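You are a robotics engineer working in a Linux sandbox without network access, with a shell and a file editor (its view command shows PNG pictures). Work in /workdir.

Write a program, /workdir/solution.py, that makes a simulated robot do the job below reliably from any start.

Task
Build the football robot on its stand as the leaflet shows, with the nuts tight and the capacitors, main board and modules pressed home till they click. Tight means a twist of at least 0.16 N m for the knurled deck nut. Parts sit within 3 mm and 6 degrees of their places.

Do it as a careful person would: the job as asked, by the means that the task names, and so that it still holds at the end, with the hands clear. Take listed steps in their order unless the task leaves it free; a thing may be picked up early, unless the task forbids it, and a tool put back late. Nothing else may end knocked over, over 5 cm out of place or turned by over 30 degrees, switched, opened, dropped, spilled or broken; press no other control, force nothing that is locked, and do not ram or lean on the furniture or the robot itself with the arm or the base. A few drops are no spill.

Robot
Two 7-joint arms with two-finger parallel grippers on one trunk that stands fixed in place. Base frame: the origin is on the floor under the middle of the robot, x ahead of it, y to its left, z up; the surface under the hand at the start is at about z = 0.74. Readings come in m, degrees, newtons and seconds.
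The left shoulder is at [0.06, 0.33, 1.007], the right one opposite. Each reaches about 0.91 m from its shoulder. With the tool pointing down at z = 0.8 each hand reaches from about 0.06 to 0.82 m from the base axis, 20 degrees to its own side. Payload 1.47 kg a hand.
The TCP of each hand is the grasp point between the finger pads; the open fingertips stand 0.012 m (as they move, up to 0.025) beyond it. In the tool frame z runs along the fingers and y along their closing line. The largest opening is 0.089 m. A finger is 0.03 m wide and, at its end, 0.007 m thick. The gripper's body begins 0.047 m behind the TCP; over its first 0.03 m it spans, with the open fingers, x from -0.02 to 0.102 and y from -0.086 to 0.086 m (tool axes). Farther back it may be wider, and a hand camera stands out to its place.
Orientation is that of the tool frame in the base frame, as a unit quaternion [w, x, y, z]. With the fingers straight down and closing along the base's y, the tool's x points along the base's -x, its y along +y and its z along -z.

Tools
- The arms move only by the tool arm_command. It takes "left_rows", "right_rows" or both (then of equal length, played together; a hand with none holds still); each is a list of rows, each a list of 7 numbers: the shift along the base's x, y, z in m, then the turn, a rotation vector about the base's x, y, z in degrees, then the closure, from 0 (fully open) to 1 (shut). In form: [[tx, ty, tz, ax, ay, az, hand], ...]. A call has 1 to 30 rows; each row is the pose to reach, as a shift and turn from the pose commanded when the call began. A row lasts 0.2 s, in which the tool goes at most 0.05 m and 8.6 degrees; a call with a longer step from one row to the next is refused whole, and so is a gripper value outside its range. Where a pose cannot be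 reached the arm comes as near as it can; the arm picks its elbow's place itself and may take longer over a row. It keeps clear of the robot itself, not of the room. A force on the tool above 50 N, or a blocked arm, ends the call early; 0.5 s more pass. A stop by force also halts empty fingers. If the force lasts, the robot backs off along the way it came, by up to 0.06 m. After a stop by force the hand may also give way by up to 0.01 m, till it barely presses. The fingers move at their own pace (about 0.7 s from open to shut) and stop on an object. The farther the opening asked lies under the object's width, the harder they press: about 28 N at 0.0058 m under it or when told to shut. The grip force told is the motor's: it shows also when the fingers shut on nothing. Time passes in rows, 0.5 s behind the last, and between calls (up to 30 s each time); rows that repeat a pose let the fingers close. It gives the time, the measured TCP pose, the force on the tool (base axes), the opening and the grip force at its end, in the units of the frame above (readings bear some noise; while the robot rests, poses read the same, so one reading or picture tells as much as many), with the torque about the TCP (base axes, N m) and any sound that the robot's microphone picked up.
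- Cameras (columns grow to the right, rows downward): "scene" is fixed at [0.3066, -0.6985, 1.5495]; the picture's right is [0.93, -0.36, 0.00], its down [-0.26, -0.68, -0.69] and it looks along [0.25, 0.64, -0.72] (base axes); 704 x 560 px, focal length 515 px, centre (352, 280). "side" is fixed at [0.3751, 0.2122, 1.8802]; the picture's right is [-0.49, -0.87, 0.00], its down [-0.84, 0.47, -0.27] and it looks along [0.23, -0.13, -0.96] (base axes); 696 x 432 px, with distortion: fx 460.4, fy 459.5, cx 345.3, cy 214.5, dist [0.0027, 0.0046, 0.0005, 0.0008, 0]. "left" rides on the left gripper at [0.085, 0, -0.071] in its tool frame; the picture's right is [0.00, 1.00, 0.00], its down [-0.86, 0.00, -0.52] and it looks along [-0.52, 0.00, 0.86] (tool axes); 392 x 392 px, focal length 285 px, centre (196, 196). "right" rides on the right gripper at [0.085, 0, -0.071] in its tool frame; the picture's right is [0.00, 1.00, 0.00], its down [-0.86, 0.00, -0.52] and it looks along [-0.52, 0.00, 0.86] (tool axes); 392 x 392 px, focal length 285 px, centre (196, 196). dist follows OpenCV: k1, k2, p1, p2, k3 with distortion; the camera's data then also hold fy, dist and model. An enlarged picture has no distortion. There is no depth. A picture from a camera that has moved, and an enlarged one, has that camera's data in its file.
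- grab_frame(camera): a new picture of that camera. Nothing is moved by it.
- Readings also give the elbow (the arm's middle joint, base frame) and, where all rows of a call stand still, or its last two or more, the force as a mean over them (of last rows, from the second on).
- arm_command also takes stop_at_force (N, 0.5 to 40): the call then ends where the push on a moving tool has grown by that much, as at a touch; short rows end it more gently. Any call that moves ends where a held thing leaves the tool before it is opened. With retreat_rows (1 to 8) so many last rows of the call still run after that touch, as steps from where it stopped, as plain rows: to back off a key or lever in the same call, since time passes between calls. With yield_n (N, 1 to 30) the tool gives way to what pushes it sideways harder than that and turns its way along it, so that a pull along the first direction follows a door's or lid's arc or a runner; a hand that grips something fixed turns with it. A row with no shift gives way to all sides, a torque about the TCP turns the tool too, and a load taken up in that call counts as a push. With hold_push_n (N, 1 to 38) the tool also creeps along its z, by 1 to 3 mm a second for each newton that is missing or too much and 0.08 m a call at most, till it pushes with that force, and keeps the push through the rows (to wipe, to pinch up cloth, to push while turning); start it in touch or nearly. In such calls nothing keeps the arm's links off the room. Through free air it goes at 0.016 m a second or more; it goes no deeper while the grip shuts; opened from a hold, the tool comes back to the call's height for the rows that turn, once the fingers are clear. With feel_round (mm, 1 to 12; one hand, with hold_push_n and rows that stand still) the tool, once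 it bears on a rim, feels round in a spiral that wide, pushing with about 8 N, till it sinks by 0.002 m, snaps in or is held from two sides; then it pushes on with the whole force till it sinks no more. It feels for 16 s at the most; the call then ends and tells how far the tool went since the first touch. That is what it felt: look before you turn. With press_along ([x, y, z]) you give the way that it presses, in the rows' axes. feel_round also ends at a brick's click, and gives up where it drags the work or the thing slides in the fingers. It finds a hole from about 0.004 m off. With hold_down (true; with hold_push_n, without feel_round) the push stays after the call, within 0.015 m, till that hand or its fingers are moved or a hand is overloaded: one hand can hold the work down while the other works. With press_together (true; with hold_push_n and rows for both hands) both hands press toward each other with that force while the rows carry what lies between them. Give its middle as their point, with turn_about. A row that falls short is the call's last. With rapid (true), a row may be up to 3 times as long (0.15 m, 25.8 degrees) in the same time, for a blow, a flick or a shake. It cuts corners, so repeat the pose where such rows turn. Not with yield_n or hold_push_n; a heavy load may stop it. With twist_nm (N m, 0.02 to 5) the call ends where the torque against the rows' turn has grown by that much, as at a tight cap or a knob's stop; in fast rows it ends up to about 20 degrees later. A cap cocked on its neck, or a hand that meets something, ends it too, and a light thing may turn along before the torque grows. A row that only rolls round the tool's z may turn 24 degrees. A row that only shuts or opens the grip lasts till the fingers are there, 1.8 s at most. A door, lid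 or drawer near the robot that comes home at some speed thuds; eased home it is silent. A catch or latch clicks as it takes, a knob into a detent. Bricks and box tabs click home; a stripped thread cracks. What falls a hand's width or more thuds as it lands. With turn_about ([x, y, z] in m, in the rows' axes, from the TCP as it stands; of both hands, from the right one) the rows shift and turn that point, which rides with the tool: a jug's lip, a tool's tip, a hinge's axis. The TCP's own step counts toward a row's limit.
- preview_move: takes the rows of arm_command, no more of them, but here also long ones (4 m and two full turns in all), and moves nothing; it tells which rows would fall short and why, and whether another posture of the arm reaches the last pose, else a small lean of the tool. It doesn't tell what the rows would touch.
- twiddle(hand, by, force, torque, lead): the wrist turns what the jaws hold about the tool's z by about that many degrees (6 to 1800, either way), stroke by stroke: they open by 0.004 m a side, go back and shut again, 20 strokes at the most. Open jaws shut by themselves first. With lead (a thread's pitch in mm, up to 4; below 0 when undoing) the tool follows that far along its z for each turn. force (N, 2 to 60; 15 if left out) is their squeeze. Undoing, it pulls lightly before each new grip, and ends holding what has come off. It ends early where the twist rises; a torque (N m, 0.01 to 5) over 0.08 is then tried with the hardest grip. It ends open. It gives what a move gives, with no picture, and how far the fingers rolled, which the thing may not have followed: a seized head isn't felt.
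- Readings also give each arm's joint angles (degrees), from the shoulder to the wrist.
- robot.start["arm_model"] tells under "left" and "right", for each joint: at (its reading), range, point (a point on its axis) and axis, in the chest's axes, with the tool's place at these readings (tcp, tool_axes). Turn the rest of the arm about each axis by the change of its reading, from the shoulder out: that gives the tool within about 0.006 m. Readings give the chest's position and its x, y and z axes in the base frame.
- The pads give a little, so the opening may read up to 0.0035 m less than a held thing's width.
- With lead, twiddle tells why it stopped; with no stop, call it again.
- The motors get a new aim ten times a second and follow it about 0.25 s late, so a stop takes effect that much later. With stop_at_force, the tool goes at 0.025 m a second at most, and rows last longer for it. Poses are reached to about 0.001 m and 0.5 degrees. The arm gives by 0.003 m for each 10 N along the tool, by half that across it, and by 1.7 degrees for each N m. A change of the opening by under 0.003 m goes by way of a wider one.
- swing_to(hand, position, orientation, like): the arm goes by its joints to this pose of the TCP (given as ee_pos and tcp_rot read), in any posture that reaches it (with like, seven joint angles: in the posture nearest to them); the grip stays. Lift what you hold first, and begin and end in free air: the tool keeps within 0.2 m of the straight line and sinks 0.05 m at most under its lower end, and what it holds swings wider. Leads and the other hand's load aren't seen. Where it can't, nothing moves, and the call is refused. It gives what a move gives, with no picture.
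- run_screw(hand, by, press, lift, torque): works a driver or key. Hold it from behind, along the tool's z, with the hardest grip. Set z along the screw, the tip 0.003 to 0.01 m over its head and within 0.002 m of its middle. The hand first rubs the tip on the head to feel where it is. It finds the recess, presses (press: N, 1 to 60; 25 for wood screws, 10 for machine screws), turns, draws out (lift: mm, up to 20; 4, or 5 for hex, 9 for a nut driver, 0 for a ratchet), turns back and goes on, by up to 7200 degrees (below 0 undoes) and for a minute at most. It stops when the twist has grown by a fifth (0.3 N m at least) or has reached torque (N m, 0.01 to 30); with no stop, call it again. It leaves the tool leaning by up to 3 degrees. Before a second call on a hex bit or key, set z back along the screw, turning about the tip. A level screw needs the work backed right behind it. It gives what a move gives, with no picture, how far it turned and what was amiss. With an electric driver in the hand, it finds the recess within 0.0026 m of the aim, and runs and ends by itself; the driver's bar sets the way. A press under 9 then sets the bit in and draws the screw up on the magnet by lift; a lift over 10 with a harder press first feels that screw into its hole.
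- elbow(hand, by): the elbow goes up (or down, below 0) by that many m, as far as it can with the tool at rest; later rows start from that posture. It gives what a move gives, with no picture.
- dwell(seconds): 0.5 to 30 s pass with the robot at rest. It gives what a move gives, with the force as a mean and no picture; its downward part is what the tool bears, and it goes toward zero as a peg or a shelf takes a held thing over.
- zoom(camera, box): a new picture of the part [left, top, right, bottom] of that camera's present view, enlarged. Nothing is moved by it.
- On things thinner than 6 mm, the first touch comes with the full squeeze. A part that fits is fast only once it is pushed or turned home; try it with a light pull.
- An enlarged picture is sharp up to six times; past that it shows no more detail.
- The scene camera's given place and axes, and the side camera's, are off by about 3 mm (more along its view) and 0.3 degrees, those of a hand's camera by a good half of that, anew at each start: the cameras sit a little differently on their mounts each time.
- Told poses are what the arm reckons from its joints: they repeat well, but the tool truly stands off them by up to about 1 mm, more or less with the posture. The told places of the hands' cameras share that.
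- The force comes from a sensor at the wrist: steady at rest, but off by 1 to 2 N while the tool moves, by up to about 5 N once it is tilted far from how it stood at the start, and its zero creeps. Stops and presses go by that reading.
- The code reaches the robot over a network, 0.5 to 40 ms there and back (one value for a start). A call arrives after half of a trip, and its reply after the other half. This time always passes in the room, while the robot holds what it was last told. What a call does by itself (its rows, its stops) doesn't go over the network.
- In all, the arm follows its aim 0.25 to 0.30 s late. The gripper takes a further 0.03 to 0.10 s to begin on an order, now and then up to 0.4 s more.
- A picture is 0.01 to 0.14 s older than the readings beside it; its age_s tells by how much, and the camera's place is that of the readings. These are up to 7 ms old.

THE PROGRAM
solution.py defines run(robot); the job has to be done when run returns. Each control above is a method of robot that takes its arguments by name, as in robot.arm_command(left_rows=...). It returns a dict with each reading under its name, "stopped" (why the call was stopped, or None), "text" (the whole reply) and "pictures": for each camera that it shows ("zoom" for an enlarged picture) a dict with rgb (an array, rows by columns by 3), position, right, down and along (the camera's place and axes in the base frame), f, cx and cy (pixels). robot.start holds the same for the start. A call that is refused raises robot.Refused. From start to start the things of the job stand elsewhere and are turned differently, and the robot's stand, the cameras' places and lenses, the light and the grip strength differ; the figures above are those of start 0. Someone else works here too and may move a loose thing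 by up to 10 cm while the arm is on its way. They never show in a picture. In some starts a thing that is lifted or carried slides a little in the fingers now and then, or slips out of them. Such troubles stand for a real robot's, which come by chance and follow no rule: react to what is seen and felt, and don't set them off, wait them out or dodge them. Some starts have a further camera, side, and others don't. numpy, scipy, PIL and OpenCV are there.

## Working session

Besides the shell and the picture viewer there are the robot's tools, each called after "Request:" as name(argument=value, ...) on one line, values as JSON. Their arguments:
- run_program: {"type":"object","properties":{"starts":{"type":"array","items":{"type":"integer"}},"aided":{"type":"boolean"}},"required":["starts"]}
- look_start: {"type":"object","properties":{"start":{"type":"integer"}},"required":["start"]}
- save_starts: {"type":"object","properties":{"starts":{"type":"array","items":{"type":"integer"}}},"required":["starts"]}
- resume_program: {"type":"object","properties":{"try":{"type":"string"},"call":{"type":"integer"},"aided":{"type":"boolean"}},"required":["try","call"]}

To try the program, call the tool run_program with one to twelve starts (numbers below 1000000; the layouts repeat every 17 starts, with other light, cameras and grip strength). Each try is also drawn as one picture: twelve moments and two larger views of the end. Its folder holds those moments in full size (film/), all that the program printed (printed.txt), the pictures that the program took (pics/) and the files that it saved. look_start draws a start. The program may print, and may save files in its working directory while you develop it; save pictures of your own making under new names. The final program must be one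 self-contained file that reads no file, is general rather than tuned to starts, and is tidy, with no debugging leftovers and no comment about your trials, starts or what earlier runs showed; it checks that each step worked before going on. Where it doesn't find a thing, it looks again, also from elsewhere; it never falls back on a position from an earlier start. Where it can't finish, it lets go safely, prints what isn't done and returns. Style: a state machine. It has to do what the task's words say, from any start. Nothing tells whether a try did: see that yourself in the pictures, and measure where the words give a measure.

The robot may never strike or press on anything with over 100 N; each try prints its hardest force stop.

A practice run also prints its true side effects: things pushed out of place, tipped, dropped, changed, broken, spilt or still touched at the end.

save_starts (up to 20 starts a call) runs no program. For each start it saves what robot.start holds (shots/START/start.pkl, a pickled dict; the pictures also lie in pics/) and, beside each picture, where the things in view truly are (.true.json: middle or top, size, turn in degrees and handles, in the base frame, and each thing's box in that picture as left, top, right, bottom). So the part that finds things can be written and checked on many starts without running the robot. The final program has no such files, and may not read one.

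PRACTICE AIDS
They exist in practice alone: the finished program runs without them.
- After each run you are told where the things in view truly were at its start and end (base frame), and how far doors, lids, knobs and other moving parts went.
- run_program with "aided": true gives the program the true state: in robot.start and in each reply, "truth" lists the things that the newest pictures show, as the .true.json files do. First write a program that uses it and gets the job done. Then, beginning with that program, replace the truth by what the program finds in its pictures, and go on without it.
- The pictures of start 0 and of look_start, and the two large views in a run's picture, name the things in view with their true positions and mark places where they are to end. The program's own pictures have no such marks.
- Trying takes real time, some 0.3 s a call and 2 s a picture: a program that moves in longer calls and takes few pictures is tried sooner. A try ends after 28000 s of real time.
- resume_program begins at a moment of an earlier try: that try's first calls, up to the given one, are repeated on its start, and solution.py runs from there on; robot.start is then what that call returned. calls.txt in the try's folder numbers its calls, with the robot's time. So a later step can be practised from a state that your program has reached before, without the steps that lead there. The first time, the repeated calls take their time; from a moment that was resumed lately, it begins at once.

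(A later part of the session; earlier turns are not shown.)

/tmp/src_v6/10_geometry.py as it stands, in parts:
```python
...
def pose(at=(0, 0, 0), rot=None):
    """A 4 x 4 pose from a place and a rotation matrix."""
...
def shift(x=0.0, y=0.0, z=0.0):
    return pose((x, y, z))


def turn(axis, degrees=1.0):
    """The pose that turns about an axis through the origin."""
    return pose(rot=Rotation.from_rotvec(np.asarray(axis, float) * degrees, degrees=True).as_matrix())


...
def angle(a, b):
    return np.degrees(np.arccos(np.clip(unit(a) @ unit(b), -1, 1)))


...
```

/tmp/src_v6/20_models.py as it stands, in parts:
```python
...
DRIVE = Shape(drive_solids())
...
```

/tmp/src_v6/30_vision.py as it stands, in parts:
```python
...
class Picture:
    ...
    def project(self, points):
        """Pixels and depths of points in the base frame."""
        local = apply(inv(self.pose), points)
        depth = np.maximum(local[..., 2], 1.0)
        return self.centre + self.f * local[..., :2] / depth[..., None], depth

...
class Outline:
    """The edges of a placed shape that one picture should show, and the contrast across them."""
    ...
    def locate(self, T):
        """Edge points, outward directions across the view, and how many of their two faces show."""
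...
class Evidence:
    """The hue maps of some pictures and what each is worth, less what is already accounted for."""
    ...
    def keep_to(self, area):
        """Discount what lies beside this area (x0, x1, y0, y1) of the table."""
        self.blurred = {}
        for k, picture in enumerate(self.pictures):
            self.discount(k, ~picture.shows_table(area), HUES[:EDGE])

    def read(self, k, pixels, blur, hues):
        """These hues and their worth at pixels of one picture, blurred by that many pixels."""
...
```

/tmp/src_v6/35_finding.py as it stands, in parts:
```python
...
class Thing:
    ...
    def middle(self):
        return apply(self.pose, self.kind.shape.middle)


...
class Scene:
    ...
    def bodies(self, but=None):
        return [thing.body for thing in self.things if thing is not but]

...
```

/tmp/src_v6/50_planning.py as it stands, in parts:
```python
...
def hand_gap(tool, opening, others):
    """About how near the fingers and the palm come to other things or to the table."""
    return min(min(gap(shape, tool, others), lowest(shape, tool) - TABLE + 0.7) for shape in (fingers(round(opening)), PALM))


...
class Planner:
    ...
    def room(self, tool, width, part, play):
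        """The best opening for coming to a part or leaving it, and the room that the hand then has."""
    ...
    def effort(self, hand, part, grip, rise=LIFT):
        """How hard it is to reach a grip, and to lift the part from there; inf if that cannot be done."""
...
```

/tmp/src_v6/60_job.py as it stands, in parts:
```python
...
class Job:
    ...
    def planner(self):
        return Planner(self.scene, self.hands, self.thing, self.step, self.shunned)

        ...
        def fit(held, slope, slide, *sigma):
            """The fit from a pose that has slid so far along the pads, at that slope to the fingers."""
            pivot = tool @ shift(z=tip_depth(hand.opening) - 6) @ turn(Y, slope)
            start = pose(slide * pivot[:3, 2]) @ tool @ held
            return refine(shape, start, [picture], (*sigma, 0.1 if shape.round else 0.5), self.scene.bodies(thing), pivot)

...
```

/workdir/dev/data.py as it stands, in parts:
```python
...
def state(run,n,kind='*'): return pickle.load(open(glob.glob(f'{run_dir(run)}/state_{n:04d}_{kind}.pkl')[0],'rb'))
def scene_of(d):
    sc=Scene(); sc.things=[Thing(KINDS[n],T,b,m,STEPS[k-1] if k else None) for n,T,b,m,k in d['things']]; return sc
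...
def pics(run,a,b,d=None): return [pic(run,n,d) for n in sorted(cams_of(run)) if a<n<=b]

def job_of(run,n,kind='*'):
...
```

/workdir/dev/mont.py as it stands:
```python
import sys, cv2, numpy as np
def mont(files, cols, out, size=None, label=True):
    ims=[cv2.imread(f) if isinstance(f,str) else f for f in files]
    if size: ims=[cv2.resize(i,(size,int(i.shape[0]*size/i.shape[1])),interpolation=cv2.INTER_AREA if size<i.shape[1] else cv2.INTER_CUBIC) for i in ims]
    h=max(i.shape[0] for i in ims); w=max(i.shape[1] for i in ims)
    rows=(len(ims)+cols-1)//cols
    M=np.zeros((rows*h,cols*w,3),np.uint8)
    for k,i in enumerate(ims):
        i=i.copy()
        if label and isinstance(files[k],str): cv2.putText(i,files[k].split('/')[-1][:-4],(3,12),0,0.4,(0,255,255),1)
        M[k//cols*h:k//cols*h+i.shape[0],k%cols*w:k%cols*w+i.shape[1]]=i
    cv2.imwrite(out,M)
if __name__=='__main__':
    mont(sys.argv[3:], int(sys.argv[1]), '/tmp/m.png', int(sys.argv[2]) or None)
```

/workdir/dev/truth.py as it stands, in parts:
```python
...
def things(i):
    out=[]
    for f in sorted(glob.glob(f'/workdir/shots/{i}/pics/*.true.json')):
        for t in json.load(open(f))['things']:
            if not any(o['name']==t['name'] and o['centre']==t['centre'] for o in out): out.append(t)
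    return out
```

View /workdir/runs/027_start40/film.png

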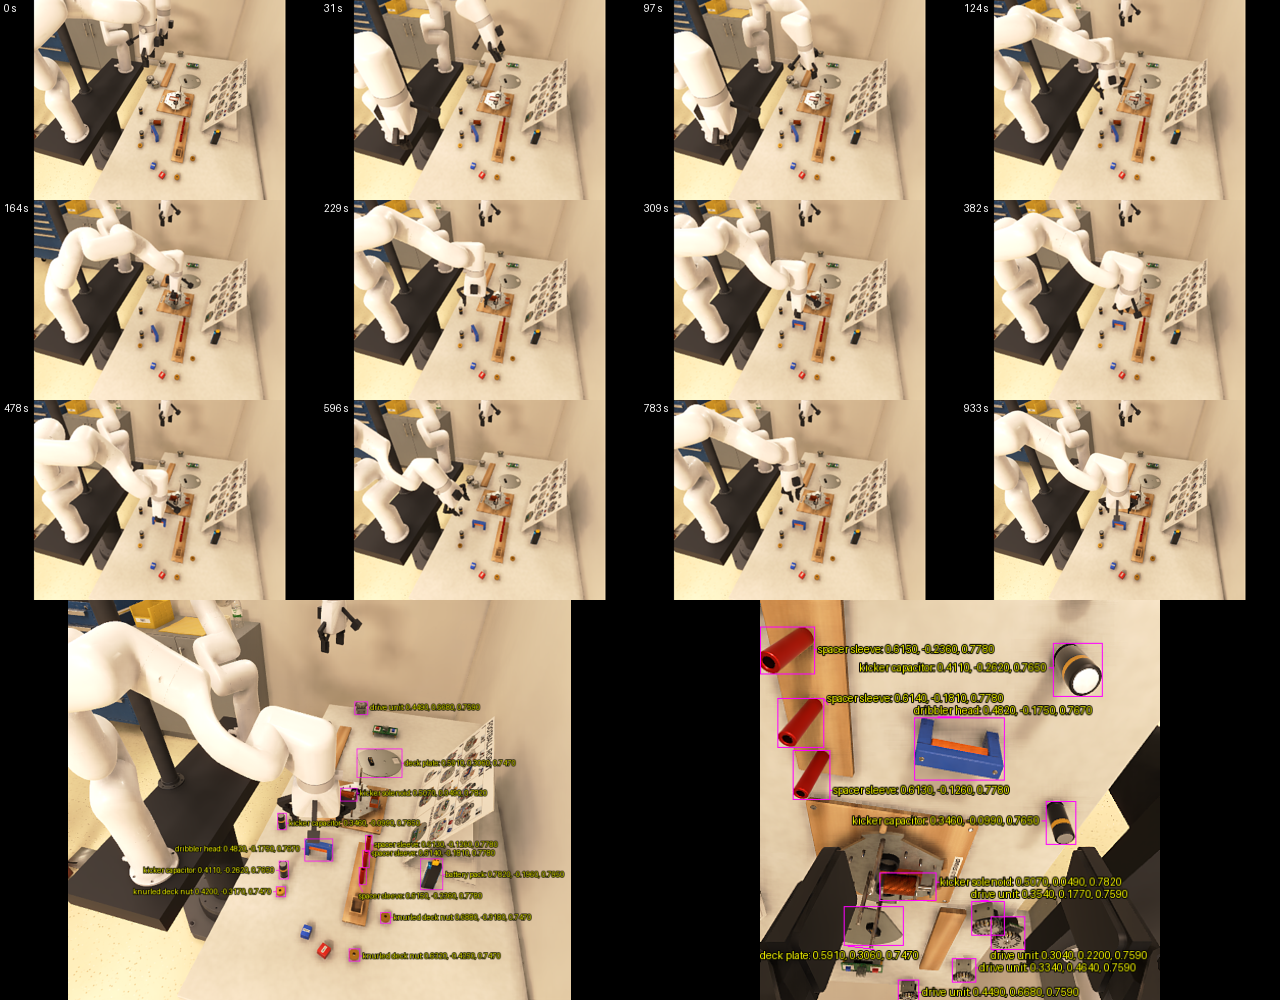

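```bash
cd /workdir; cat > /tmp/t1.py <<'EOF'
exec(open('/workdir/dev/data.py').read())
job,d=job_of('027_start40',123,'PLAN')
for t in job.scene.things: print(t.kind.name,t.middle.round(1),round(angle(t.pose[:3,2],Z)),round(t.merit,2),round(t.borne,2),t.seated is not None)
P=job.planner(); print(len(P.fittings))
seat=job.seat(job.step,np.eye(4))
for g in P.grips:
    if g.final:
        for k in (0,180):
            part=seat@turn(Z,k); T=part@g.tool
            print([round(P.effort(h,part,g,85),2) for h in job.hands],P.room(T,g.width,part,(5,)),[(t.kind.name,round(hand_gap(T,21,[t.body]),1)) for t in job.scene.things if t is not job.thing and hand_gap(T,21,[t.body])<3])
EOF
python /tmp/t1.py; cat src/35_finding.py
```

```text
chassis [534.4  51.3 790.5] 0 1.51 0.52 False
leaflet [818.   58.7 871.8] 0 1.34 0.38 False
rack [ 614.8 -225.1  752.5] 0 1.44 0.54 False
rail [417.7 344.  745.8] 0 1.36 0.31 False
board [580.6 515.3 755. ] 0 1.68 0.67 False
deck [590.4 306.2 747. ] 1 1.63 0.61 False
sleeve [ 614.2 -179.8  778. ] 0 1.68 0.73 False
sleeve [ 615.4 -234.8  778. ] 0 1.68 0.72 False
sleeve [ 613.  -124.9  778. ] 0 1.59 0.72 False
gyro [ 566.7 -432.4  748.1] 0 1.85 0.81 False
radio [ 516.1 -401.3  748. ] 1 1.8 0.76 False
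drive [333.8 464.7 759.1] 95 1.61 0.66 False
drive [452.1 667.8 759.9] 93 1.57 0.63 False
capacitor [346.  -98.8 765.2] 0 1.69 0.76 False
nut [ 632.9 -423.7  747. ] 0 1.75 0.71 False
nut [ 688.6 -316.5  747. ] 0 1.74 0.71 False
drive [335.9 210.  775.4] 54 1.11 0.27 False
battery [452.1  37.6 802.6] 1 1.06 0.25 False
solenoid [507.6  50.3 782. ] 0 1.45 0.47 True
nut [ 421.1 -316.4  746.8] 0 1.58 0.6 False
capacitor [ 411.3 -261.6  765.3] 0 1.72 0.76 False
dribbler [ 482.3 -175.5  767.7] 0 1.75 0.78 False
0
[np.float64(0.4), np.float64(0.26)] (16, np.float64(-2.9892628156407)) [('battery', np.float64(-3.3))]
[np.float64(0.08), np.float64(0.64)] (16, np.float64(-11.322929919110829)) [('battery', np.float64(-11.4))]
[np.float64(0.35), np.float64(0.05)] (16, np.float64(-7.553367338668458)) [('battery', np.float64(-7.6))]
[np.float64(0.0), np.float64(0.59)] (16, np.float64(-7.553367338668468)) [('battery', np.float64(-7.6))]
[np.float64(0.41), np.float64(0.07)] (16, np.float64(-11.322929919110829)) [('battery', np.float64(-11.4))]
[np.float64(0.06), np.float64(0.66)] (16, np.float64(-2.9892628156406964)) [('battery', np.float64(-3.3))]
[np.float64(0.08), np.float64(0.64)] (16, np.float64(-11.322929919110829)) [('battery', np.float64(-11.4))]
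[np.float64(0.4), np.float64(0.26)] (16, np.float64(-2.9892628156407)) [('battery', np.float64(-3.3))]
[np.float64(0.0), np.float64(0.59)] (16, np.float64(-7.553367338668468)) [('battery', np.float64(-7.6))]
[np.float64(0.35), np.float64(0.05)] (16, np.float64(-7.553367338668458)) [('battery', np.float64(-7.6))]
[np.float64(0.06), np.float64(0.66)] (16, np.float64(-2.9892628156406964)) [('battery', np.float64(-3.3))]
[np.float64(0.41), np.float64(0.07)] (16, np.float64(-11.322929919110829)) [('battery', np.float64(-11.4))]
# ---------------------------------------------------------------- finding the things on the table

@dataclasses.dataclass(frozen=True, eq=False)
class Kind:
    """What a kind of thing looks like and how it may lie."""
    name: str
    shape: Shape
    count: int = 1
    sides: int = 1          # how many of SIDES_UP it may rest on
    wobble: float = 0.0     # degrees that it may lean beyond that
    twins: tuple = ()       # moves about its middle that leave it looking much the same
    jolts: int = 0          # how often its fit is tried anew from poses round about
    yaws: tuple = (0, 360)
    loose: bool = True
    level: float = TABLE    # the height of a fixed thing's origin


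HALF_TURN = (turn(Z, 180),)
FACING_US = (-115, -65)
KINDS = {kind.name: kind for kind in (
    Kind("chassis", CHASSIS_ON_STAND, yaws=FACING_US, loose=False, level=TABLE + CHASSIS_TOP),
    Kind("leaflet", LEAFLET, twins=(shift(82), shift(-82)), jolts=5, yaws=FACING_US, loose=False),
    Kind("rail", RAIL, jolts=2, loose=False),
    Kind("rack", RACK, twins=HALF_TURN, jolts=2, loose=False),
    Kind("board", BOARD, sides=3, twins=HALF_TURN),
    Kind("dribbler", DRIBBLER, sides=6),
    Kind("solenoid", SOLENOID, sides=4, twins=HALF_TURN),
    Kind("deck", DECK),
    Kind("sleeve", SLEEVE, 3, sides=2),
    Kind("gyro", GYRO, sides=6),
    Kind("radio", RADIO, sides=6, twins=(turn(Z, 90),)),
    Kind("battery", BATTERY, sides=6, twins=HALF_TURN),
    Kind("drive", DRIVE, 4, sides=6, wobble=15),
    Kind("capacitor", CAPACITOR, 2, sides=3),
    Kind("nut", NUT, 3, sides=3))}
SURE, LIKELY, DOUBTFUL = 1.36, 1.2, 0.95


@dataclasses.dataclass(eq=False)
class Thing:
    kind: Kind
    pose: np.ndarray
    borne: float = 0.0      # the share of its edges that pictures bore out
    merit: float = 0.0      # that, and how well its colours matched
    seated: object = None   # the step of the leaflet that it has been fitted for

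    @property
    def body(self):
        return self.kind.shape, self.pose

    @property
    def middle(self):
        return apply(self.pose, self.kind.shape.middle)


def gap(shape, T, others, sparse=1):
    """About the least distance between a placed shape and the others; below zero where they overlap."""
    least = 50.0
    for other, S in others:
        between = inv(T) @ S
        if np.linalg.norm(apply(between, other.middle) - shape.middle) < shape.radius + other.radius + least:
            points = apply(between, other.cloud[::sparse])
            points = points[((points > shape.corners.min(0) - least) & (points < shape.corners.max(0) + least)).all(1)]
            least = min(least, shape.distance(points).min(initial=least))
    return least


def around(point, reach):
    return point[0] - reach, point[0] + reach, point[1] - reach, point[1] + reach


def within(point, area, margin=15):
    return area[0] - margin < point[0] < area[1] + margin and area[2] - margin < point[1] < area[3] + margin


def overlap(area, other):
    return [pick(a, b) for pick, a, b in zip((max, min, max, min), area, other)]


class Scene:
    """What is known of the things on the table."""

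    def __init__(self):
        self.things, self.rng = [], np.random.default_rng(0)

    def all(self, name):
        return [thing for thing in self.things if thing.kind.name == name]

    def bodies(self, but=None):
        return [thing.body for thing in self.things if thing is not but]

    def missing(self, kind):
        return kind.count - len(self.all(kind.name))

    @property
    def table(self):
        """The table's top as x0, x1, y0, y1; the stand is screwed to its middle."""
        x, y = self.all("chassis")[0].pose[:2, 3]
        return x - 240, x + 400, y - 645, y + 645

    def level(self, but=None):
        """A height over all that stands on the table, the leaflet aside."""
        tops = [apply(thing.pose, thing.kind.shape.corners)[:, 2].max() for thing in self.things
                if thing is not but and thing.kind.name != "leaflet"]
        return max(tops + [TABLE + 110])

    def ground(self, point):
        """The height of what is known to lie under a point."""
        firm = [thing.body for thing in self.things if thing.seated or not thing.kind.loose]
        far, _, _ = first_hit(firm, point + 15 * Z, -Z[None])
        return max(point[2] + 15 - far[0], TABLE)

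    def fit(self, kind, poses, evidence, width):
        """The best fit to the edges in the pictures, from poses that may be off by about that width."""
        lean, rise = (1 + kind.wobble / 2, width / (2 if kind.wobble else 5)) if kind.loose else (0.1, 0.3)
        sigma, middle = (width, width, rise, lean, lean, 5), pose(kind.shape.middle)

        def best(starts):
            fits = [Thing(kind, *refine(kind.shape, T, evidence.pictures, sigma, self.bodies())) for T in starts]
            return max((self.rated(thing, evidence) for thing in fits), key=lambda thing: thing.merit)

        thing = best(poses)
        jolts = self.rng.normal(size=(kind.jolts, 4, 6)) * (kind.shape.radius / 9, 8, 0, 0, 0, 3)
        for moves in filter(None, [kind.twins] + [[nudge(np.eye(4), jolt) for jolt in batch] for batch in jolts]):
            thing = max(thing, best([thing.pose @ middle @ move @ inv(middle) for move in moves]), key=lambda thing: thing.merit)
        thing.pose = thing.pose if kind.loose else levelled(thing.pose, kind.level)
        return thing

    @staticmethod
    def rated(thing, evidence):
        usual = thing.pose[2, 2] > 0.9 or thing.kind.wobble > 0
        thing.merit = thing.borne + evidence.likeness(*thing.body) + 0.1 * usual
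        return thing

    def candidates(self, kind, evidence, area, spare=0, heights=None):
        """The best fit of a kind of thing at each of the likeliest places within an area."""
        shape, count, found = kind.shape, self.missing(kind) + spare, []
        width = np.clip(shape.radius / 4, 6, 50)
        if heights is None:
            heights = TABLE + max(shape.middle[2], 10) * np.array([0.6, 1, 1.4]) if kind.loose else kind.level + shape.middle[2:]

        def search(place, rounds):
            ground = self.ground(place)
            return evidence.search(kind, place, width, TABLE if kind.wobble and ground < TABLE + 15 else ground, self.rng, rounds)

        places = evidence.peaks(shape, area, heights, 10 + 2 * count)
        rough = [max((likeness for _, likeness in search(place, 1)), default=0) for place in places]
        searches = [search(places[k], 6) for k in np.argsort(rough)[::-1][:count + 2] if rough[k]]
        for guesses in sorted(filter(None, searches), key=lambda guesses: -guesses[0][1]):
            best = guesses[0][1]
            if best < 0.55 or sum(thing.merit > best + 0.5 for thing in found) >= count:
                break
            poses = [T for T, likeness in guesses if likeness > 0.8 * best][:6 if kind.wobble else 2]
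            poses += [T for T, _ in guesses[len(poses):] if T[2, 2] > 0.9 and kind.sides > 1][:1]
            fit = self.fit(kind, poses, evidence, min(width / 3, 8))
            if within(fit.middle, area):
                found = [thing for thing in found if not self.same(thing, fit) or thing.merit > fit.merit]
                found += [fit] * (not any(self.same(thing, fit) for thing in found))
        return found

    @staticmethod
    def same(one, other):
        return np.linalg.norm(one.middle - other.middle) < 0.6 * min(one.kind.shape.radius, other.kind.shape.radius)

    def collides(self, one, other):
        if not self.same(one, other):
            return gap(*one.body, [other.body], 3) < -6
        return one.kind is other.kind or min(gap(*one.body, [other.body]), gap(*other.body, [one.body])) < -1.5

    def accept(self, pool, least, evidence):
        """Take on the candidates of at least that merit which are still wanted and lie in no other thing."""
        for thing in sorted(pool, key=lambda thing: -thing.merit):
            if thing.merit >= least and self.missing(thing.kind) and not any(self.collides(thing, t) for t in self.things):
                if self.rated(thing, evidence).merit >= least:
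                    self.things.append(thing)
                    evidence.account_for([thing.body])

    def find_fixtures(self, pictures):
        """Look for the fixed things that are missing or were not seen well."""
        self.things = [thing for thing in self.things if thing.kind.loose or thing.merit > SURE or thing.kind.name == "chassis"]
        evidence = Evidence(pictures, self.bodies())

        def find(names, area):
            pool = []
            for least in (SURE, LIKELY, DOUBTFUL):
                kinds = [KINDS[name] for name in names if not self.all(name)]
                pool += [thing for kind in kinds for thing in self.candidates(kind, evidence, area, len(names) - 1)]
                self.accept(pool, least, evidence)

        find(["chassis"], (400, 800, -300, 300))
        if self.all("chassis"):
            near, far, _, _ = self.table
            evidence.keep_to((near, 3000, -1000, 1000))
            find(["leaflet"], (near + 400, far + 80, -300, 300))
            evidence.keep_to(self.table)
            find(["rack", "rail"], self.table)

    def tumbled(self, kind, evidence, area, poses):
        """Candidates for a thing that may have come to lie any way up, also on the robot that is being built."""
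        on_stand = within(self.all("chassis")[0].middle, area, 110)
        heights = np.arange(TABLE + 8, TABLE + kind.shape.radius + 105 * on_stand, np.clip(kind.shape.radius / 2, 8, 16))
        level = self.candidates(kind, evidence, area, 1, heights)
        any_way = dataclasses.replace(kind, sides=6, wobble=22)
        leaning = self.candidates(any_way, evidence, area, 1, heights) + [self.fit(any_way, [T], evidence, 2.5) for T in poses]
        leaning = [self.rated(Thing(kind, thing.pose, thing.borne), evidence) for thing in leaning]
        return level + [thing for thing in leaning
                        if not any(self.same(thing, other) and other.merit > thing.merit - 0.06 for other in level)]

    def take_in(self, pictures, area=None, fallen=None):
        """Check the loose things that these pictures show, and look within an area for the missing or the fallen kind."""
        area = overlap(area or self.table, self.table)
        shown = [thing for thing in self.things if thing.kind.loose and not thing.seated
                 and sum(p.shows_whole(*thing.body) for p in pictures) >= min(2, len(pictures))]
        self.things = [thing for thing in self.things if thing not in shown]
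        evidence = Evidence(pictures, self.bodies(), wary=not fallen)
        evidence.keep_to(self.table)
        pool = [self.fit(thing.kind, [thing.pose], evidence, 2.5) for thing in shown]
        self.accept([thing for thing in pool if not thing.kind.wobble and thing.kind is not fallen], SURE, evidence)
        if fallen and self.missing(fallen):
            pool += self.tumbled(fallen, evidence, area, [thing.pose for thing in shown if thing.kind is fallen])
        searched = {}
        for least in (SURE, LIKELY, DOUBTFUL):
            for kind in () if fallen else KINDS.values():
                if kind.loose and self.missing(kind) and searched.get(kind) != len(self.things):
                    searched[kind] = len(self.things)
                    pool += self.candidates(kind, evidence, area)
                    self.accept(pool, SURE, evidence)
            self.accept(pool, least, evidence)
```

```bash
cd /workdir; for s in 44 45; do echo == $s; sed -n '/DROP/,$p' runs/027_start$s/log.txt | cut -c1-190 | grep -v -E "CHOOSE| held " | head -70; done
```

```text
== 44
     542 DROP sleeve [ 10.93 -37.89 100.22]
      ! 543 heard: thud
     546 trouble injected drop
546 RECOVER sleeve t1554 r1229 tangle 26 32
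547 INSPECT sleeve t1554 r1230 tangle 26 32
    [ 708. -364.  824.] merit 1.72 borne 0.67 [truth-est [-112.2  238.6  -26.5] tilt 0/1 yaw 112.0/89]
562 SURVEY sleeve t1585 r1267 tangle 26 61
    chassis 1.48 leaflet 1.39 rack 1.49 solenoid 1.39 dribbler 1.56 drive 1.57 drive 1.45 drive 1.49 drive 1.51 capacitor 1.66 capacitor 1.66 sleeve 1.64 sleeve 1.68 deck 1.60 rail 1.38 radi
596 REVIEW sleeve t1631 r1311 tangle 27 51
     603 chassis 0.36 [-0.34  0.32  0.12  0.01 -0.02  0.06]
     603 sits solenoid 0.26 [-0.4  -0.43 -0.19  0.3   0.   -1.05]
     603 sits dribbler 0.42 [ 0.18 -0.15  0.62  0.07  0.28 -0.48]
     603 sits drive 0.46 [-0.03  0.15  0.13 -0.27  0.2  -1.43]
     603 sits drive 0.45 [ 0.06  0.31 -0.18  0.12 -0.12 -0.2 ]
     603 sits drive 0.49 [ 0.05  0.19 -0.17 -0.22 -0.04 -0.32]
     603 sits drive 0.44 [ 0.44  0.28 -0.    0.04  0.07 -0.25]
     603 sits sleeve 0.36 [-0.13  0.27 -0.28  0.2  -0.7   0.  ]
     603 sits sleeve 0.68 [ 0.01  0.57 -0.26 -0.41 -0.16  0.  ]
    chassis [585.33 -49.76 768.  ] -89.88014435724857
603 INSPECT sleeve t1652 r1340 tangle 27 79
    [ 708. -364.  824.] merit 1.72 borne 0.67 [truth-est [-112.2  238.6  -26.5] tilt 0/1 yaw 112.0/89]
617 SURVEY sleeve t1690 r1380 tangle 27 55
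    chassis 1.48 leaflet 1.39 rack 1.49 solenoid 1.39 dribbler 1.56 drive 1.57 drive 1.45 drive 1.49 drive 1.51 capacitor 1.66 capacitor 1.66 sleeve 1.64 sleeve 1.68 deck 1.60 rail 1.38 radi
651 REVIEW sleeve t1737 r1422 tangle 20 113
     659 chassis 0.34 [-0.13  0.02  0.18  0.01 -0.   -0.02]
     659 sits solenoid 0.25 [-1.59 -0.42 -0.   -0.33 -0.7  -0.76]
     659 sits dribbler 0.46 [ 0.44 -0.34  0.44  0.07 -0.06 -0.36]
     659 sits drive 0.46 [-0.    0.03  0.15 -0.25  0.03 -1.05]
     659 sits drive 0.44 [ 0.15  0.4  -0.17  0.17 -0.25 -0.18]
     659 sits drive 0.48 [ 0.17  0.38  0.25 -0.2  -0.08 -0.3 ]
     659 sits drive 0.44 [ 0.2   0.13 -0.09 -0.06  0.18 -0.38]
     659 sits sleeve 0.36 [-0.27  0.22 -0.52  0.98 -0.53  0.  ]
     659 sits sleeve 0.67 [ 0.14  0.96 -0.31  0.08 -0.19  0.  ]
    chassis [585.2  -49.74 768.  ] -89.90484760804453
659 INSPECT sleeve t1759 r1452 tangle 20 80
    [ 708. -364.  824.] merit 1.72 borne 0.67 [truth-est [-112.2  238.6  -26.5] tilt 0/1 yaw 112.0/89]
673 SURVEY sleeve t1797 r1496 tangle 20 61
    chassis 1.48 leaflet 1.39 rack 1.49 solenoid 1.39 dribbler 1.56 drive 1.57 drive 1.45 drive 1.49 drive 1.51 capacitor 1.66 capacitor 1.66 sleeve 1.64 sleeve 1.68 rail 1.38 radio 1.72 boa
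707 REVIEW sleeve t1845 r1539 tangle 21 135
     716 chassis 0.36 [ 0.07  0.03  0.08  0.01 -0.    0.13]
     716 sits solenoid 0.27 [-1.13 -0.11 -0.53 -0.03  0.65  0.54]
     716 sits dribbler 0.44 [ 0.7  -0.16  0.48  0.07 -0.34 -0.58]
     716 sits drive 0.46 [-0.23  0.07  0.09 -0.1   0.25 -1.39]
     716 sits drive 0.41 [ 0.16  0.39 -0.33  0.34 -0.2  -0.27]
     716 sits drive 0.49 [-0.16  0.54 -0.03  0.05  0.19 -0.29]
     716 sits drive 0.45 [ 0.68  0.29  0.12  0.05 -0.14 -0.39]
     716 sits sleeve 0.32 [-0.35  0.61 -0.58  0.94 -0.14 -0.  ]
     716 sits sleeve 0.61 [-0.1   0.37 -0.17 -0.6  -0.27 -0.  ]
    chassis [585.27 -49.71 768.  ] -89.77255586211312
716 INSPECT sleeve t1872 r1575 tangle 21 24
    [ 708. -364.  824.] merit 1.72 borne 0.67 [truth-est [-112.2  238.6  -26.5] tilt 0/1 yaw 112.0/89]
730 SURVEY sleeve t1908 r1612 tangle 21 9
    chassis 1.48 leaflet 1.39 rack 1.49 solenoid 1.39 dribbler 1.56 drive 1.57 drive 1.45 drive 1.49 drive 1.51 capacitor 1.66 capacitor 1.66 sleeve 1.64 sleeve 1.68 rail 1.38 radio 1.68 boa
764 REVIEW sleeve t1959 r1656 tangle 14 58
     771 chassis 0.37 [ 0.12 -0.26  0.26 -0.    0.01 -0.1 ]
     771 sits solenoid 0.29 [-1.75 -0.54  0.26 -0.41 -0.33 -0.28]
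     771 sits dribbler 0.48 [ 0.37 -0.43  0.38 -0.02  0.16 -0.52]
     771 sits drive 0.47 [ 0.04 -0.08  0.28 -0.42  0.   -1.16]
     771 sits drive 0.43 [ 0.09  0.33 -0.22  0.01 -0.13 -0.45]
     771 sits drive 0.52 [ 0.23  0.32  0.1  -0.08 -0.14 -0.46]
     771 sits drive 0.44 [ 0.51  0.2   0.08  0.02 -0.02 -0.42]
     771 sits sleeve 0.35 [ 0.06  0.78  0.13  1.   -1.02  0.  ]
     771 sits sleeve 0.65 [-0.26  0.75 -0.25  0.02  0.21 -0.  ]
    chassis [585.4  -49.97 768.  ] -89.8775454916152
771 INSPECT sleeve t1983 r1683 tangle 14 67
    [ 708. -364.  824.] merit 1.72 borne 0.67 [truth-est [-112.2  238.6  -26.5] tilt 0/1 yaw 112.0/89]
784 FINISH sleeve t2020 r1720 tangle 14 52
== 45
     153 DROP drive [ -0.9   10.64 106.93]
      ! 154 heard: thud
     157 trouble injected drop
157 RECOVER drive t661 r339 tangle 42 16
158 INSPECT drive t662 r339 tangle 42 16
    [564. -77. 796.] merit 1.23 borne 0.40 [truth-est [-2.6 -0.4  3.1] tilt 51/91 yaw -32.0/-25]
165 INSPECT drive t695 r365 tangle 28 30
    [565. -76. 797.] merit 1.33 borne 0.49 [truth-est [-3.5 -1.2  2.4] tilt 51/88 yaw -32.0/-31]
171 PLAN drive t737 r391 tangle 28 31
171 INSPECT drive t737 r391 tangle 28 31
    [565. -76. 797.] merit 1.31 borne 0.48 [truth-est [-3.7 -1.3  2.5] tilt 51/88 yaw -32.0/-32]
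177 PLAN drive t783 r421 tangle 28 35
177 INSPECT drive t784 r421 tangle 28 35
    [ 411. -185.  759.] merit 1.39 borne 0.54 [truth-est [-4.1  0.1 -0.3] tilt 95/90 yaw 134.0/136]
183 PLAN drive t813 r454 tangle 28 43
    right w37.99999999999999 lean 13>65 tilt 90>13 open 54 final False goal [ 500. -448.  743.]
183 PICK drive t819 r454 tangle 28 43
     186 hover 0.43 [truth-est [-4.  -0.  -0.2] tilt 95/90 yaw 134.0/136]
     187 trouble the fingers met something on their way to the drive
187 RECOVER drive t834 r473 tangle 28 40
189 INSPECT drive t837 r475 tangle 28 40
    [ 411. -185.  759.] merit 1.40 borne 0.52 [truth-est [-3.9  0.1 -0.1] tilt 95/91 yaw 134.0/131]
196 PLAN drive t862 r495 tangle 28 13
    right w37.99999999999999 lean 13>66 tilt 91>13 open 54 final False goal [ 500. -448.  743.]
196 PICK drive t868 r495 tangle 28 13
     200 hover 0.43 [truth-est [-3.7  0.1 -0.1] tilt 95/91 yaw 134.0/132]
     205 grip 0.00 38.00 [-0.11  0.34  1.47]
     205 trouble the fingers closed to 0 mm on the drive
205 RECOVER drive t892 r524 tangle 28 38
      ! swing 209 right [-18.5, -28.0, -9.1, 124.6, -4.2, 83.1, -46.1]
209 INSPECT drive t899 r533 tangle 28 18
    [ 400. -192.  759.] merit 1.52 borne 0.62 [truth-est [ 0.6 -0.   0.2] tilt 95/95 yaw 127.0/127]
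216 PLAN drive t920 r551 tangle 28 4
    right w56.6 lean 35>47 tilt 95>13 open 73 final False goal [ 500. -448.  743.]
216 PICK drive t925 r551 tangle 28 4
     220 hover 0.60 [truth-est [0.5 0.  0.1] tilt 95/95 yaw 127.0/127]
     225 grip 57.00 56.60 [-0.05 -0.2   0.2 ]
227 STAGE drive t953 r582 tangle 28 25
     231 staged [-0.1 -0.5  0.3] -0.20
233 INSPECT drive t974 r600 tangle 28 100
    [ 498. -451.  769.] merit 1.55 borne 0.61 [truth-est [ 1.3  1.8 -0.6] tilt 13/13 yaw -140.0/-140]
241 PLAN drive t998 r622 tangle 28 117
    right w56.6 lean 1>1 tilt 13>13 open 73 final False goal [ 498. -447.  743.]
241 PICK drive t1005 r622 tangle 28 117
      ! swing 244 right [-18.5, -28.4, -9.0, 124.8, -4.3, 83.0, -46.0]
     247 hover 0.53 [truth-est [ 0.8  0.9 -0.4] tilt 13/13 yaw -140.0/-140]
     249 grip 57.00 56.60 [ 0.05 -0.24  0.2 ]
251 STAGE drive t1036 r657 tangle 28 11
     254 staged [-0.2 -0.1 -1.5] -0.21
256 INSPECT drive t1052 r669 tangle 28 10
    [ 497. -451.  768.] merit 1.54 borne 0.60 [truth-est [0.6 0.8 0. ] tilt 13/13 yaw -100.0/-100]
263 PLAN drive t1072 r687 tangle 28 18
    right w56.6 lean 1>1 tilt 13>13 open 73 final False goal [ 498. -447.  743.]
263 PICK drive t1079 r687 tangle 28 18
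     267 hover 0.62 [truth-est [0.9 1.  0. ] tilt 13/13 yaw -100.0/-100]
     270 grip 57.00 56.60 [-0.19 -0.07  0.2 ]
272 STAGE drive t1101 r715 tangle 28 15
     275 staged [ 0.   0.2 -1.6] -0.31
277 INSPECT drive t1114 r726 tangle 28 15
    [ 498. -451.  768.] merit 1.56 borne 0.60 [truth-est [ 0.3  0.6 -0.2] tilt 13/13 yaw -100.0/-99]
283 PLAN drive t1134 r742 tangle 28 17
    right w56.6 lean 1>1 tilt 13>13 open 73 final False goal [ 498. -447.  743.]
283 PICK drive t1147 r742 tangle 28 17
     287 hover 0.60 [truth-est [ 0.5  0.5 -0.2] tilt 13/13 yaw -100.0/-100]
     292 grip 57.00 56.60 [-0.13  0.03  0.26]
294 STAGE drive t1176 r774 tangle 28 10
     297 staged [-0.1  0.4 -1.3] -0.22
299 INSPECT drive t1189 r785 tangle 28 11
    [ 499. -450.  768.] merit 1.58 borne 0.61 [truth-est [ 0.3  0.5 -0.2] tilt 13/13 yaw -100.0/-100]
306 PLAN drive t1206 r801 tangle 28 22
```

```bash
cd /workdir; ls runs/027_start44/p_05[4-6]*.jpg runs/027_start44/p_059[7-9].jpg runs/027_start44/p_060[0-3].jpg | tr '\n' ' '; python dev/mont.py 3 420 $(ls runs/027_start44/p_05[4-6]*.jpg | head -6) $(ls runs/027_start45/p_01[5-7]*.jpg | sed -n 2,7p)
```

```text
runs/027_start44/p_0540.jpg runs/027_start44/p_0550.jpg runs/027_start44/p_0552.jpg runs/027_start44/p_0555.jpg runs/027_start44/p_0557.jpg runs/027_start44/p_0559.jpg runs/027_start44/p_0562.jpg runs/027_start44/p_0566.jpg runs/027_start44/p_0567.jpg runs/027_start44/p_0569.jpg runs/027_start44/p_0598.jpg runs/027_start44/p_0600.jpg runs/027_start44/p_0603.jpg 
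```

View /tmp/m.png

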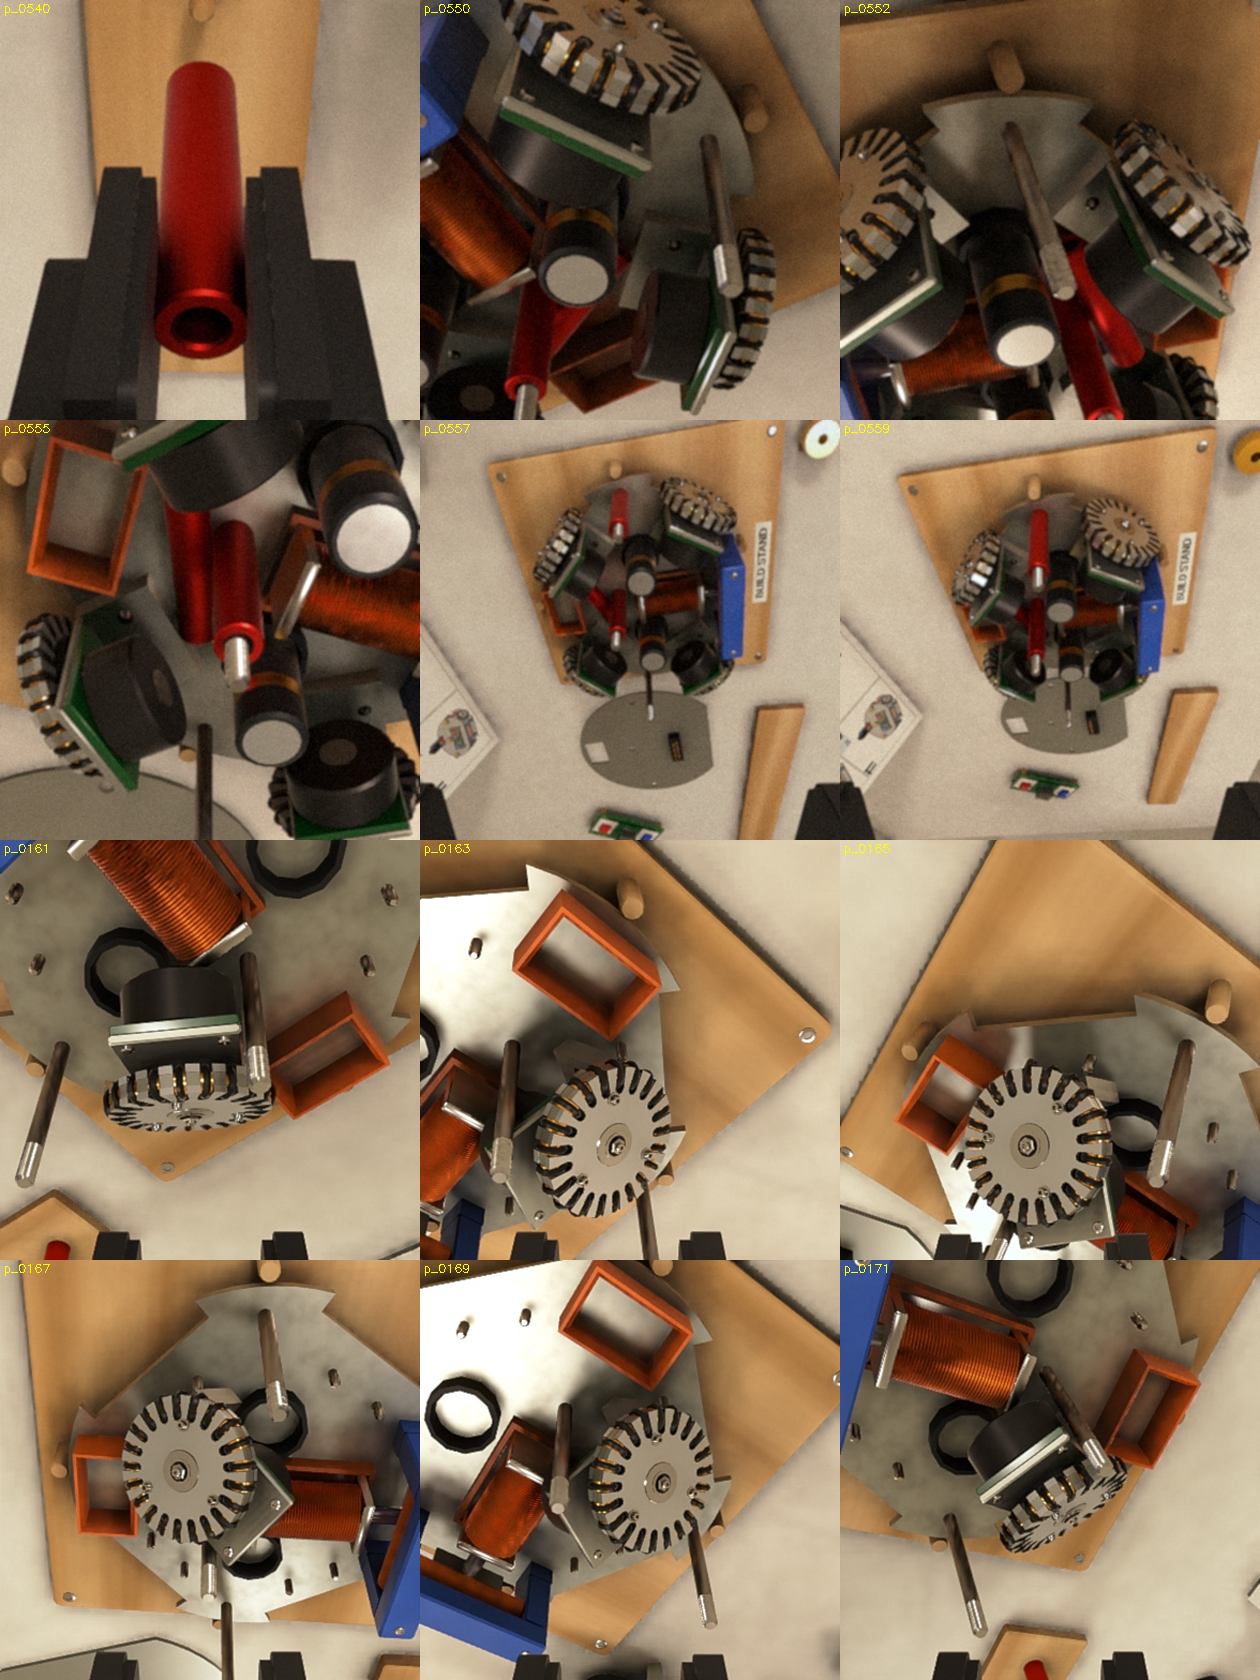

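```bash
cd /workdir; sed -n '/def drive_solids/,/^$/p' src/20_models.py; grep -n -B6 "closed to 63" runs/027_start49/log.txt | cut -c1-170; grep -n "^def draw" -A14 dev/measure.py; cat > /tmp/t2.py <<'EOF'
exec(open('/workdir/dev/data.py').read())
ims=[]
for run,a,b in (('027_start45',177,183),('026_start35',219,227)):
    d=state(run,b,'PLAN'); sc=scene_of(d); th=sc.things[d['thing']]
    for p in pics(run,a,b):
        im=np.ascontiguousarray(p.rgb[...,::-1]); o=Outline(p,th.kind.shape,th.pose,sc.bodies(th))
        for q,s in zip(p.project(o.locate(th.pose)[0])[0],o.signed): cv2.circle(im,tuple(int(round(x*8)) for x in q),7,(0,255,0) if s else (255,0,255),-1,cv2.LINE_AA,3)
        f=f'/tmp/o_{run}_{p.n}.png'; cv2.imwrite(f,im); ims.append(f)
    print(th.pose.round(2))
os.system('python /workdir/dev/mont.py 3 520 '+' '.join(ims))
EOF
python /tmp/t2.py
```

```text
def drive_solids():
    solids = [box((-12, 14.7), 38, (0, 8), "metal"), box((12.1, 14.7), 38, (8, 56.1), "metal", 0.5),
              box((9.3, 12.1), 36.6, (17, 55), "green", 0.4), rod(X, (0, 0, 36), 35.6, (-7.9, 9.3), "black", 0.8),
              spot(-X, (-7.9, 0, 36), 12.6, "metal"), spot(X, (28.5, 0, 21.2), 5.5, "metal"),
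              rod(X, (0, 0, 21.2), 37.5, (15.7, 19.7), "black"),
              rod(X, (0, 0, 21.2), 53.6, (19.7, 28.5), "metal", 0.5)]
    solids += [spot(way * Z, (0, y, 4 + 4 * way), 4.9, "black") for y in (12, -12) for way in (1, -1)]
    roller = rod(Y, (24.1, 0, 23), 10.6, 2.8, "black", 1)
    return solids + [roller.moved(shift(z=21.2) @ turn(X, k * 360 / 21)) for k in range(21)]

135-    [592. 330. 769.] merit 1.36 borne 0.49 [truth-est [-4.1 -1.6 -0.5] tilt 77/80 yaw 103.0/105]
136-271 PLAN drive t1004 r621 tangle 22 23
137-    left w56.6 lean 23>47 tilt 80>13 open 73 final False goal [523. 423. 743.]
138-271 PICK drive t1004 r621 tangle 22 23
139-     274 hover 0.45 [truth-est [-4.1 -1.9 -0.6] tilt 77/80 yaw 103.0/105]
140-     279 grip 62.80 56.60 [-0.16 -0.2   0.22]
141:     279 trouble the fingers closed to 63 mm on the drive
6:def draw(p,bodies,others=(),scale=1,reach=None):
7-    im=cv2.resize(p.rgb[...,::-1],None,fx=scale,fy=scale,interpolation=cv2.INTER_CUBIC)
8-    for k,(shape,T) in enumerate(bodies):
9-        o=Outline(p,shape,T,list(others)+bodies[:k]+bodies[k+1:])
10-        if not len(o.index): continue
11-        uv=(p.project(o.locate(T)[0])[0]+.5)*scale-.5
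12-        for q,s,w in zip(uv,o.signed,o.weight):
13-            cv2.circle(im,tuple(int(round(x*8)) for x in q),7,(0,255,0) if s else (255,0,255) if w>.5 else (255,255,0),-1,cv2.LINE_AA,3)
14-    return im
15-def bundle(items,mounts,reaches,freecam=True,freeshape=True,picsig=0.3):
16-    """items: dict(build, par, free, T, sig(6), pics)"""
17-    pics=list({id(p):p for it in items for p in it['pics']}.values())
18-    for p in pics:
19-        if not hasattr(p,'told0'): p.told0=p.told.copy()
20-    for it in items: it.setdefault('T0',it['T'].copy()); it.setdefault('par0',dict(it['par']))
[[  -0.07    0.74    0.67  395.34]
 [   0.07   -0.66    0.75 -203.99]
 [   1.      0.09   -0.    750.7 ]
 [   0.      0.      0.      1.  ]]
[[ -0.05  -0.57   0.82 295.83]
 [ -0.07  -0.82  -0.57 351.89]
 [  1.    -0.09  -0.   751.11]
 [  0.     0.     0.     1.  ]]
```

View /tmp/m.png

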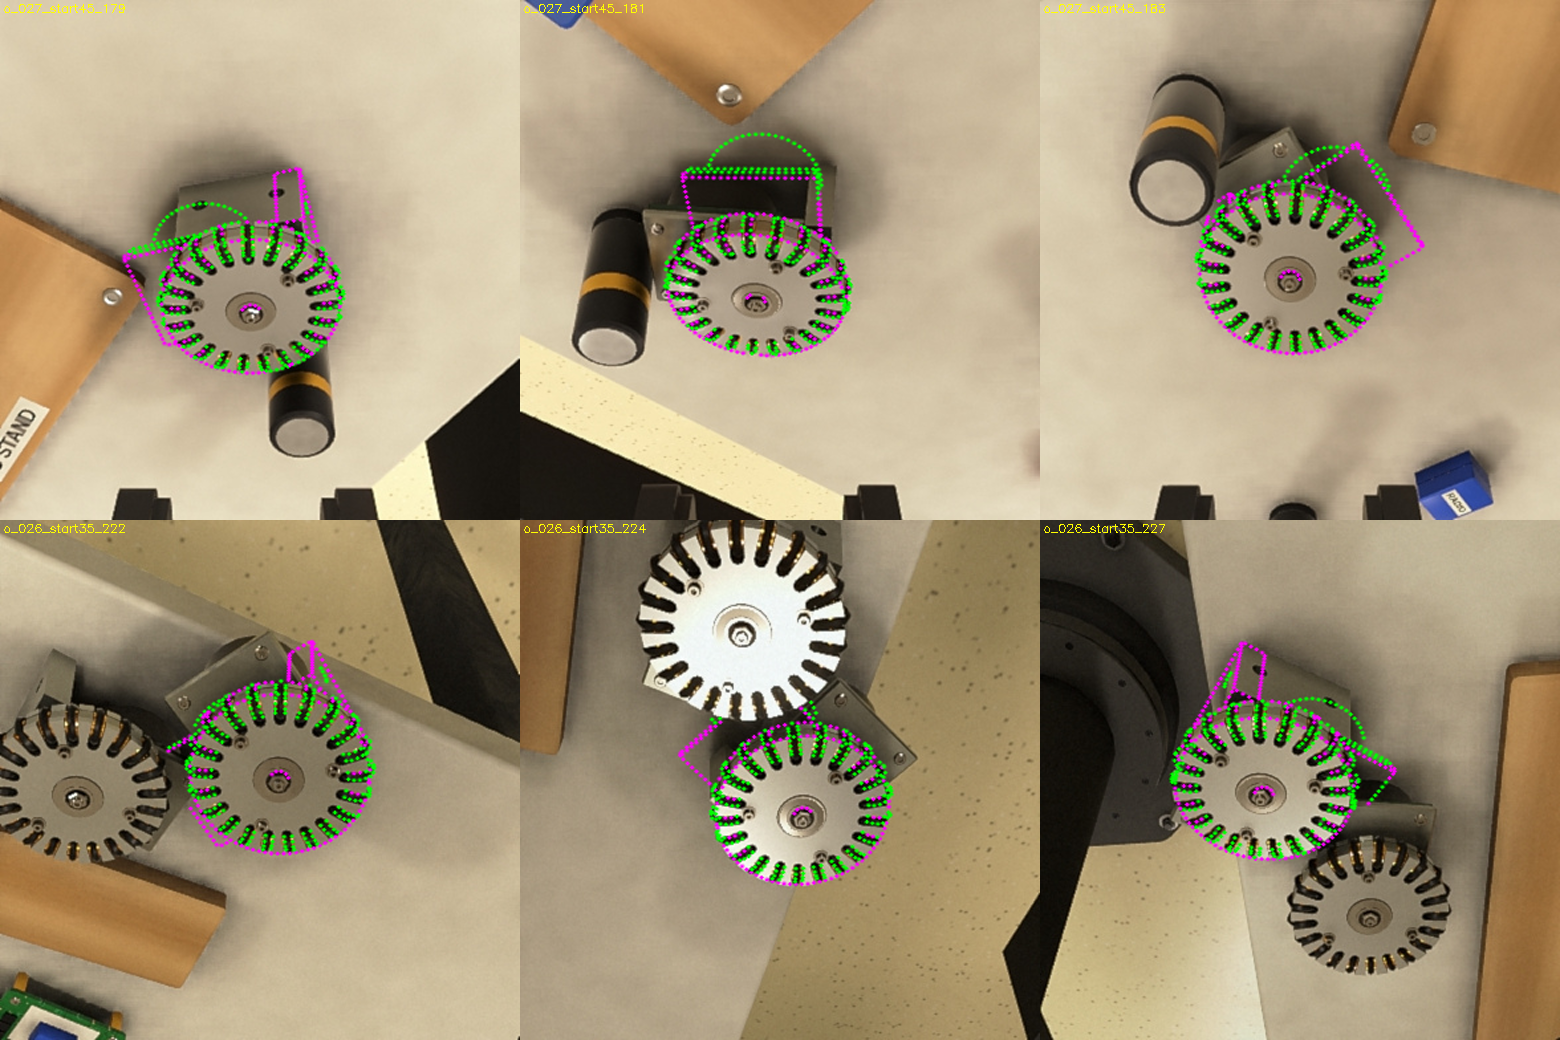

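```bash
cd /workdir; cat > /tmp/t3.py <<'EOF'
exec(open('/workdir/dev/data.py').read())
print(DRIVE.middle)
for run,a,b in (('027_start45',177,183),('027_start45',189,196),('026_start35',219,227),('022_start6',172,179),('027_start49',263,271),('027_start45',165,171),('027_start45',171,177)):
    d=state(run,b,'PLAN'); sc=scene_of(d); th=sc.things[d['thing']]; sc.things.remove(th)
    P=pics(run,a,b); ev=Evidence(P,sc.bodies(),wary=True); ev.keep_to(sc.table); out=[]
    t=time.time()
    for k in range(21):
        T=th.pose@shift(z=21.2)@turn(X,k*360/21)@shift(z=-21.2)
        f=sc.fit(th.kind,[T],ev,2.5); out.append(f'{f.merit:.2f}')
    print(run,len(P),' '.join(out),round((time.time()-t)/21,2))
EOF
python /tmp/t3.py
```

```text
[ 8.73  0.   24.59]
027_start45 3 1.39 1.38 1.40 1.42 1.44 1.54 1.43 1.42 1.41 1.41 1.42 1.39 1.37 1.36 1.36 1.41 1.38 1.39 1.38 1.40 1.41 0.42
027_start45 3 1.41 1.40 1.40 1.41 1.42 1.54 1.42 1.42 1.39 1.38 1.38 1.37 1.35 1.34 1.35 1.38 1.37 1.37 1.38 1.37 1.37 0.24
026_start35 3 1.38 1.35 1.33 1.30 1.30 1.33 1.35 1.36 1.32 1.32 1.33 1.35 1.35 1.34 1.34 1.35 1.43 1.38 1.38 1.35 1.36 0.23
022_start6 3 1.31 1.30 1.31 1.29 1.30 1.31 1.31 1.28 1.27 1.25 1.27 1.27 1.28 1.26 1.28 1.28 1.29 1.39 1.31 1.32 1.30 0.23
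027_start49 4 1.37 1.37 1.35 1.34 1.36 1.38 1.39 1.39 1.37 1.37 1.37 1.37 1.34 1.35 1.35 1.38 1.48 1.38 1.36 1.35 1.36 0.21
027_start45 3 1.08 1.00 1.09 1.09 1.11 1.21 1.08 1.08 1.08 1.09 1.07 1.10 1.05 1.06 1.10 1.12 1.15 1.09 1.05 1.08 1.07 0.32
027_start45 3 1.07 0.99 1.07 1.07 1.11 1.21 1.06 1.08 1.07 1.09 1.06 1.10 1.04 1.07 1.09 1.12 1.16 1.09 1.04 1.07 1.06 0.31
```

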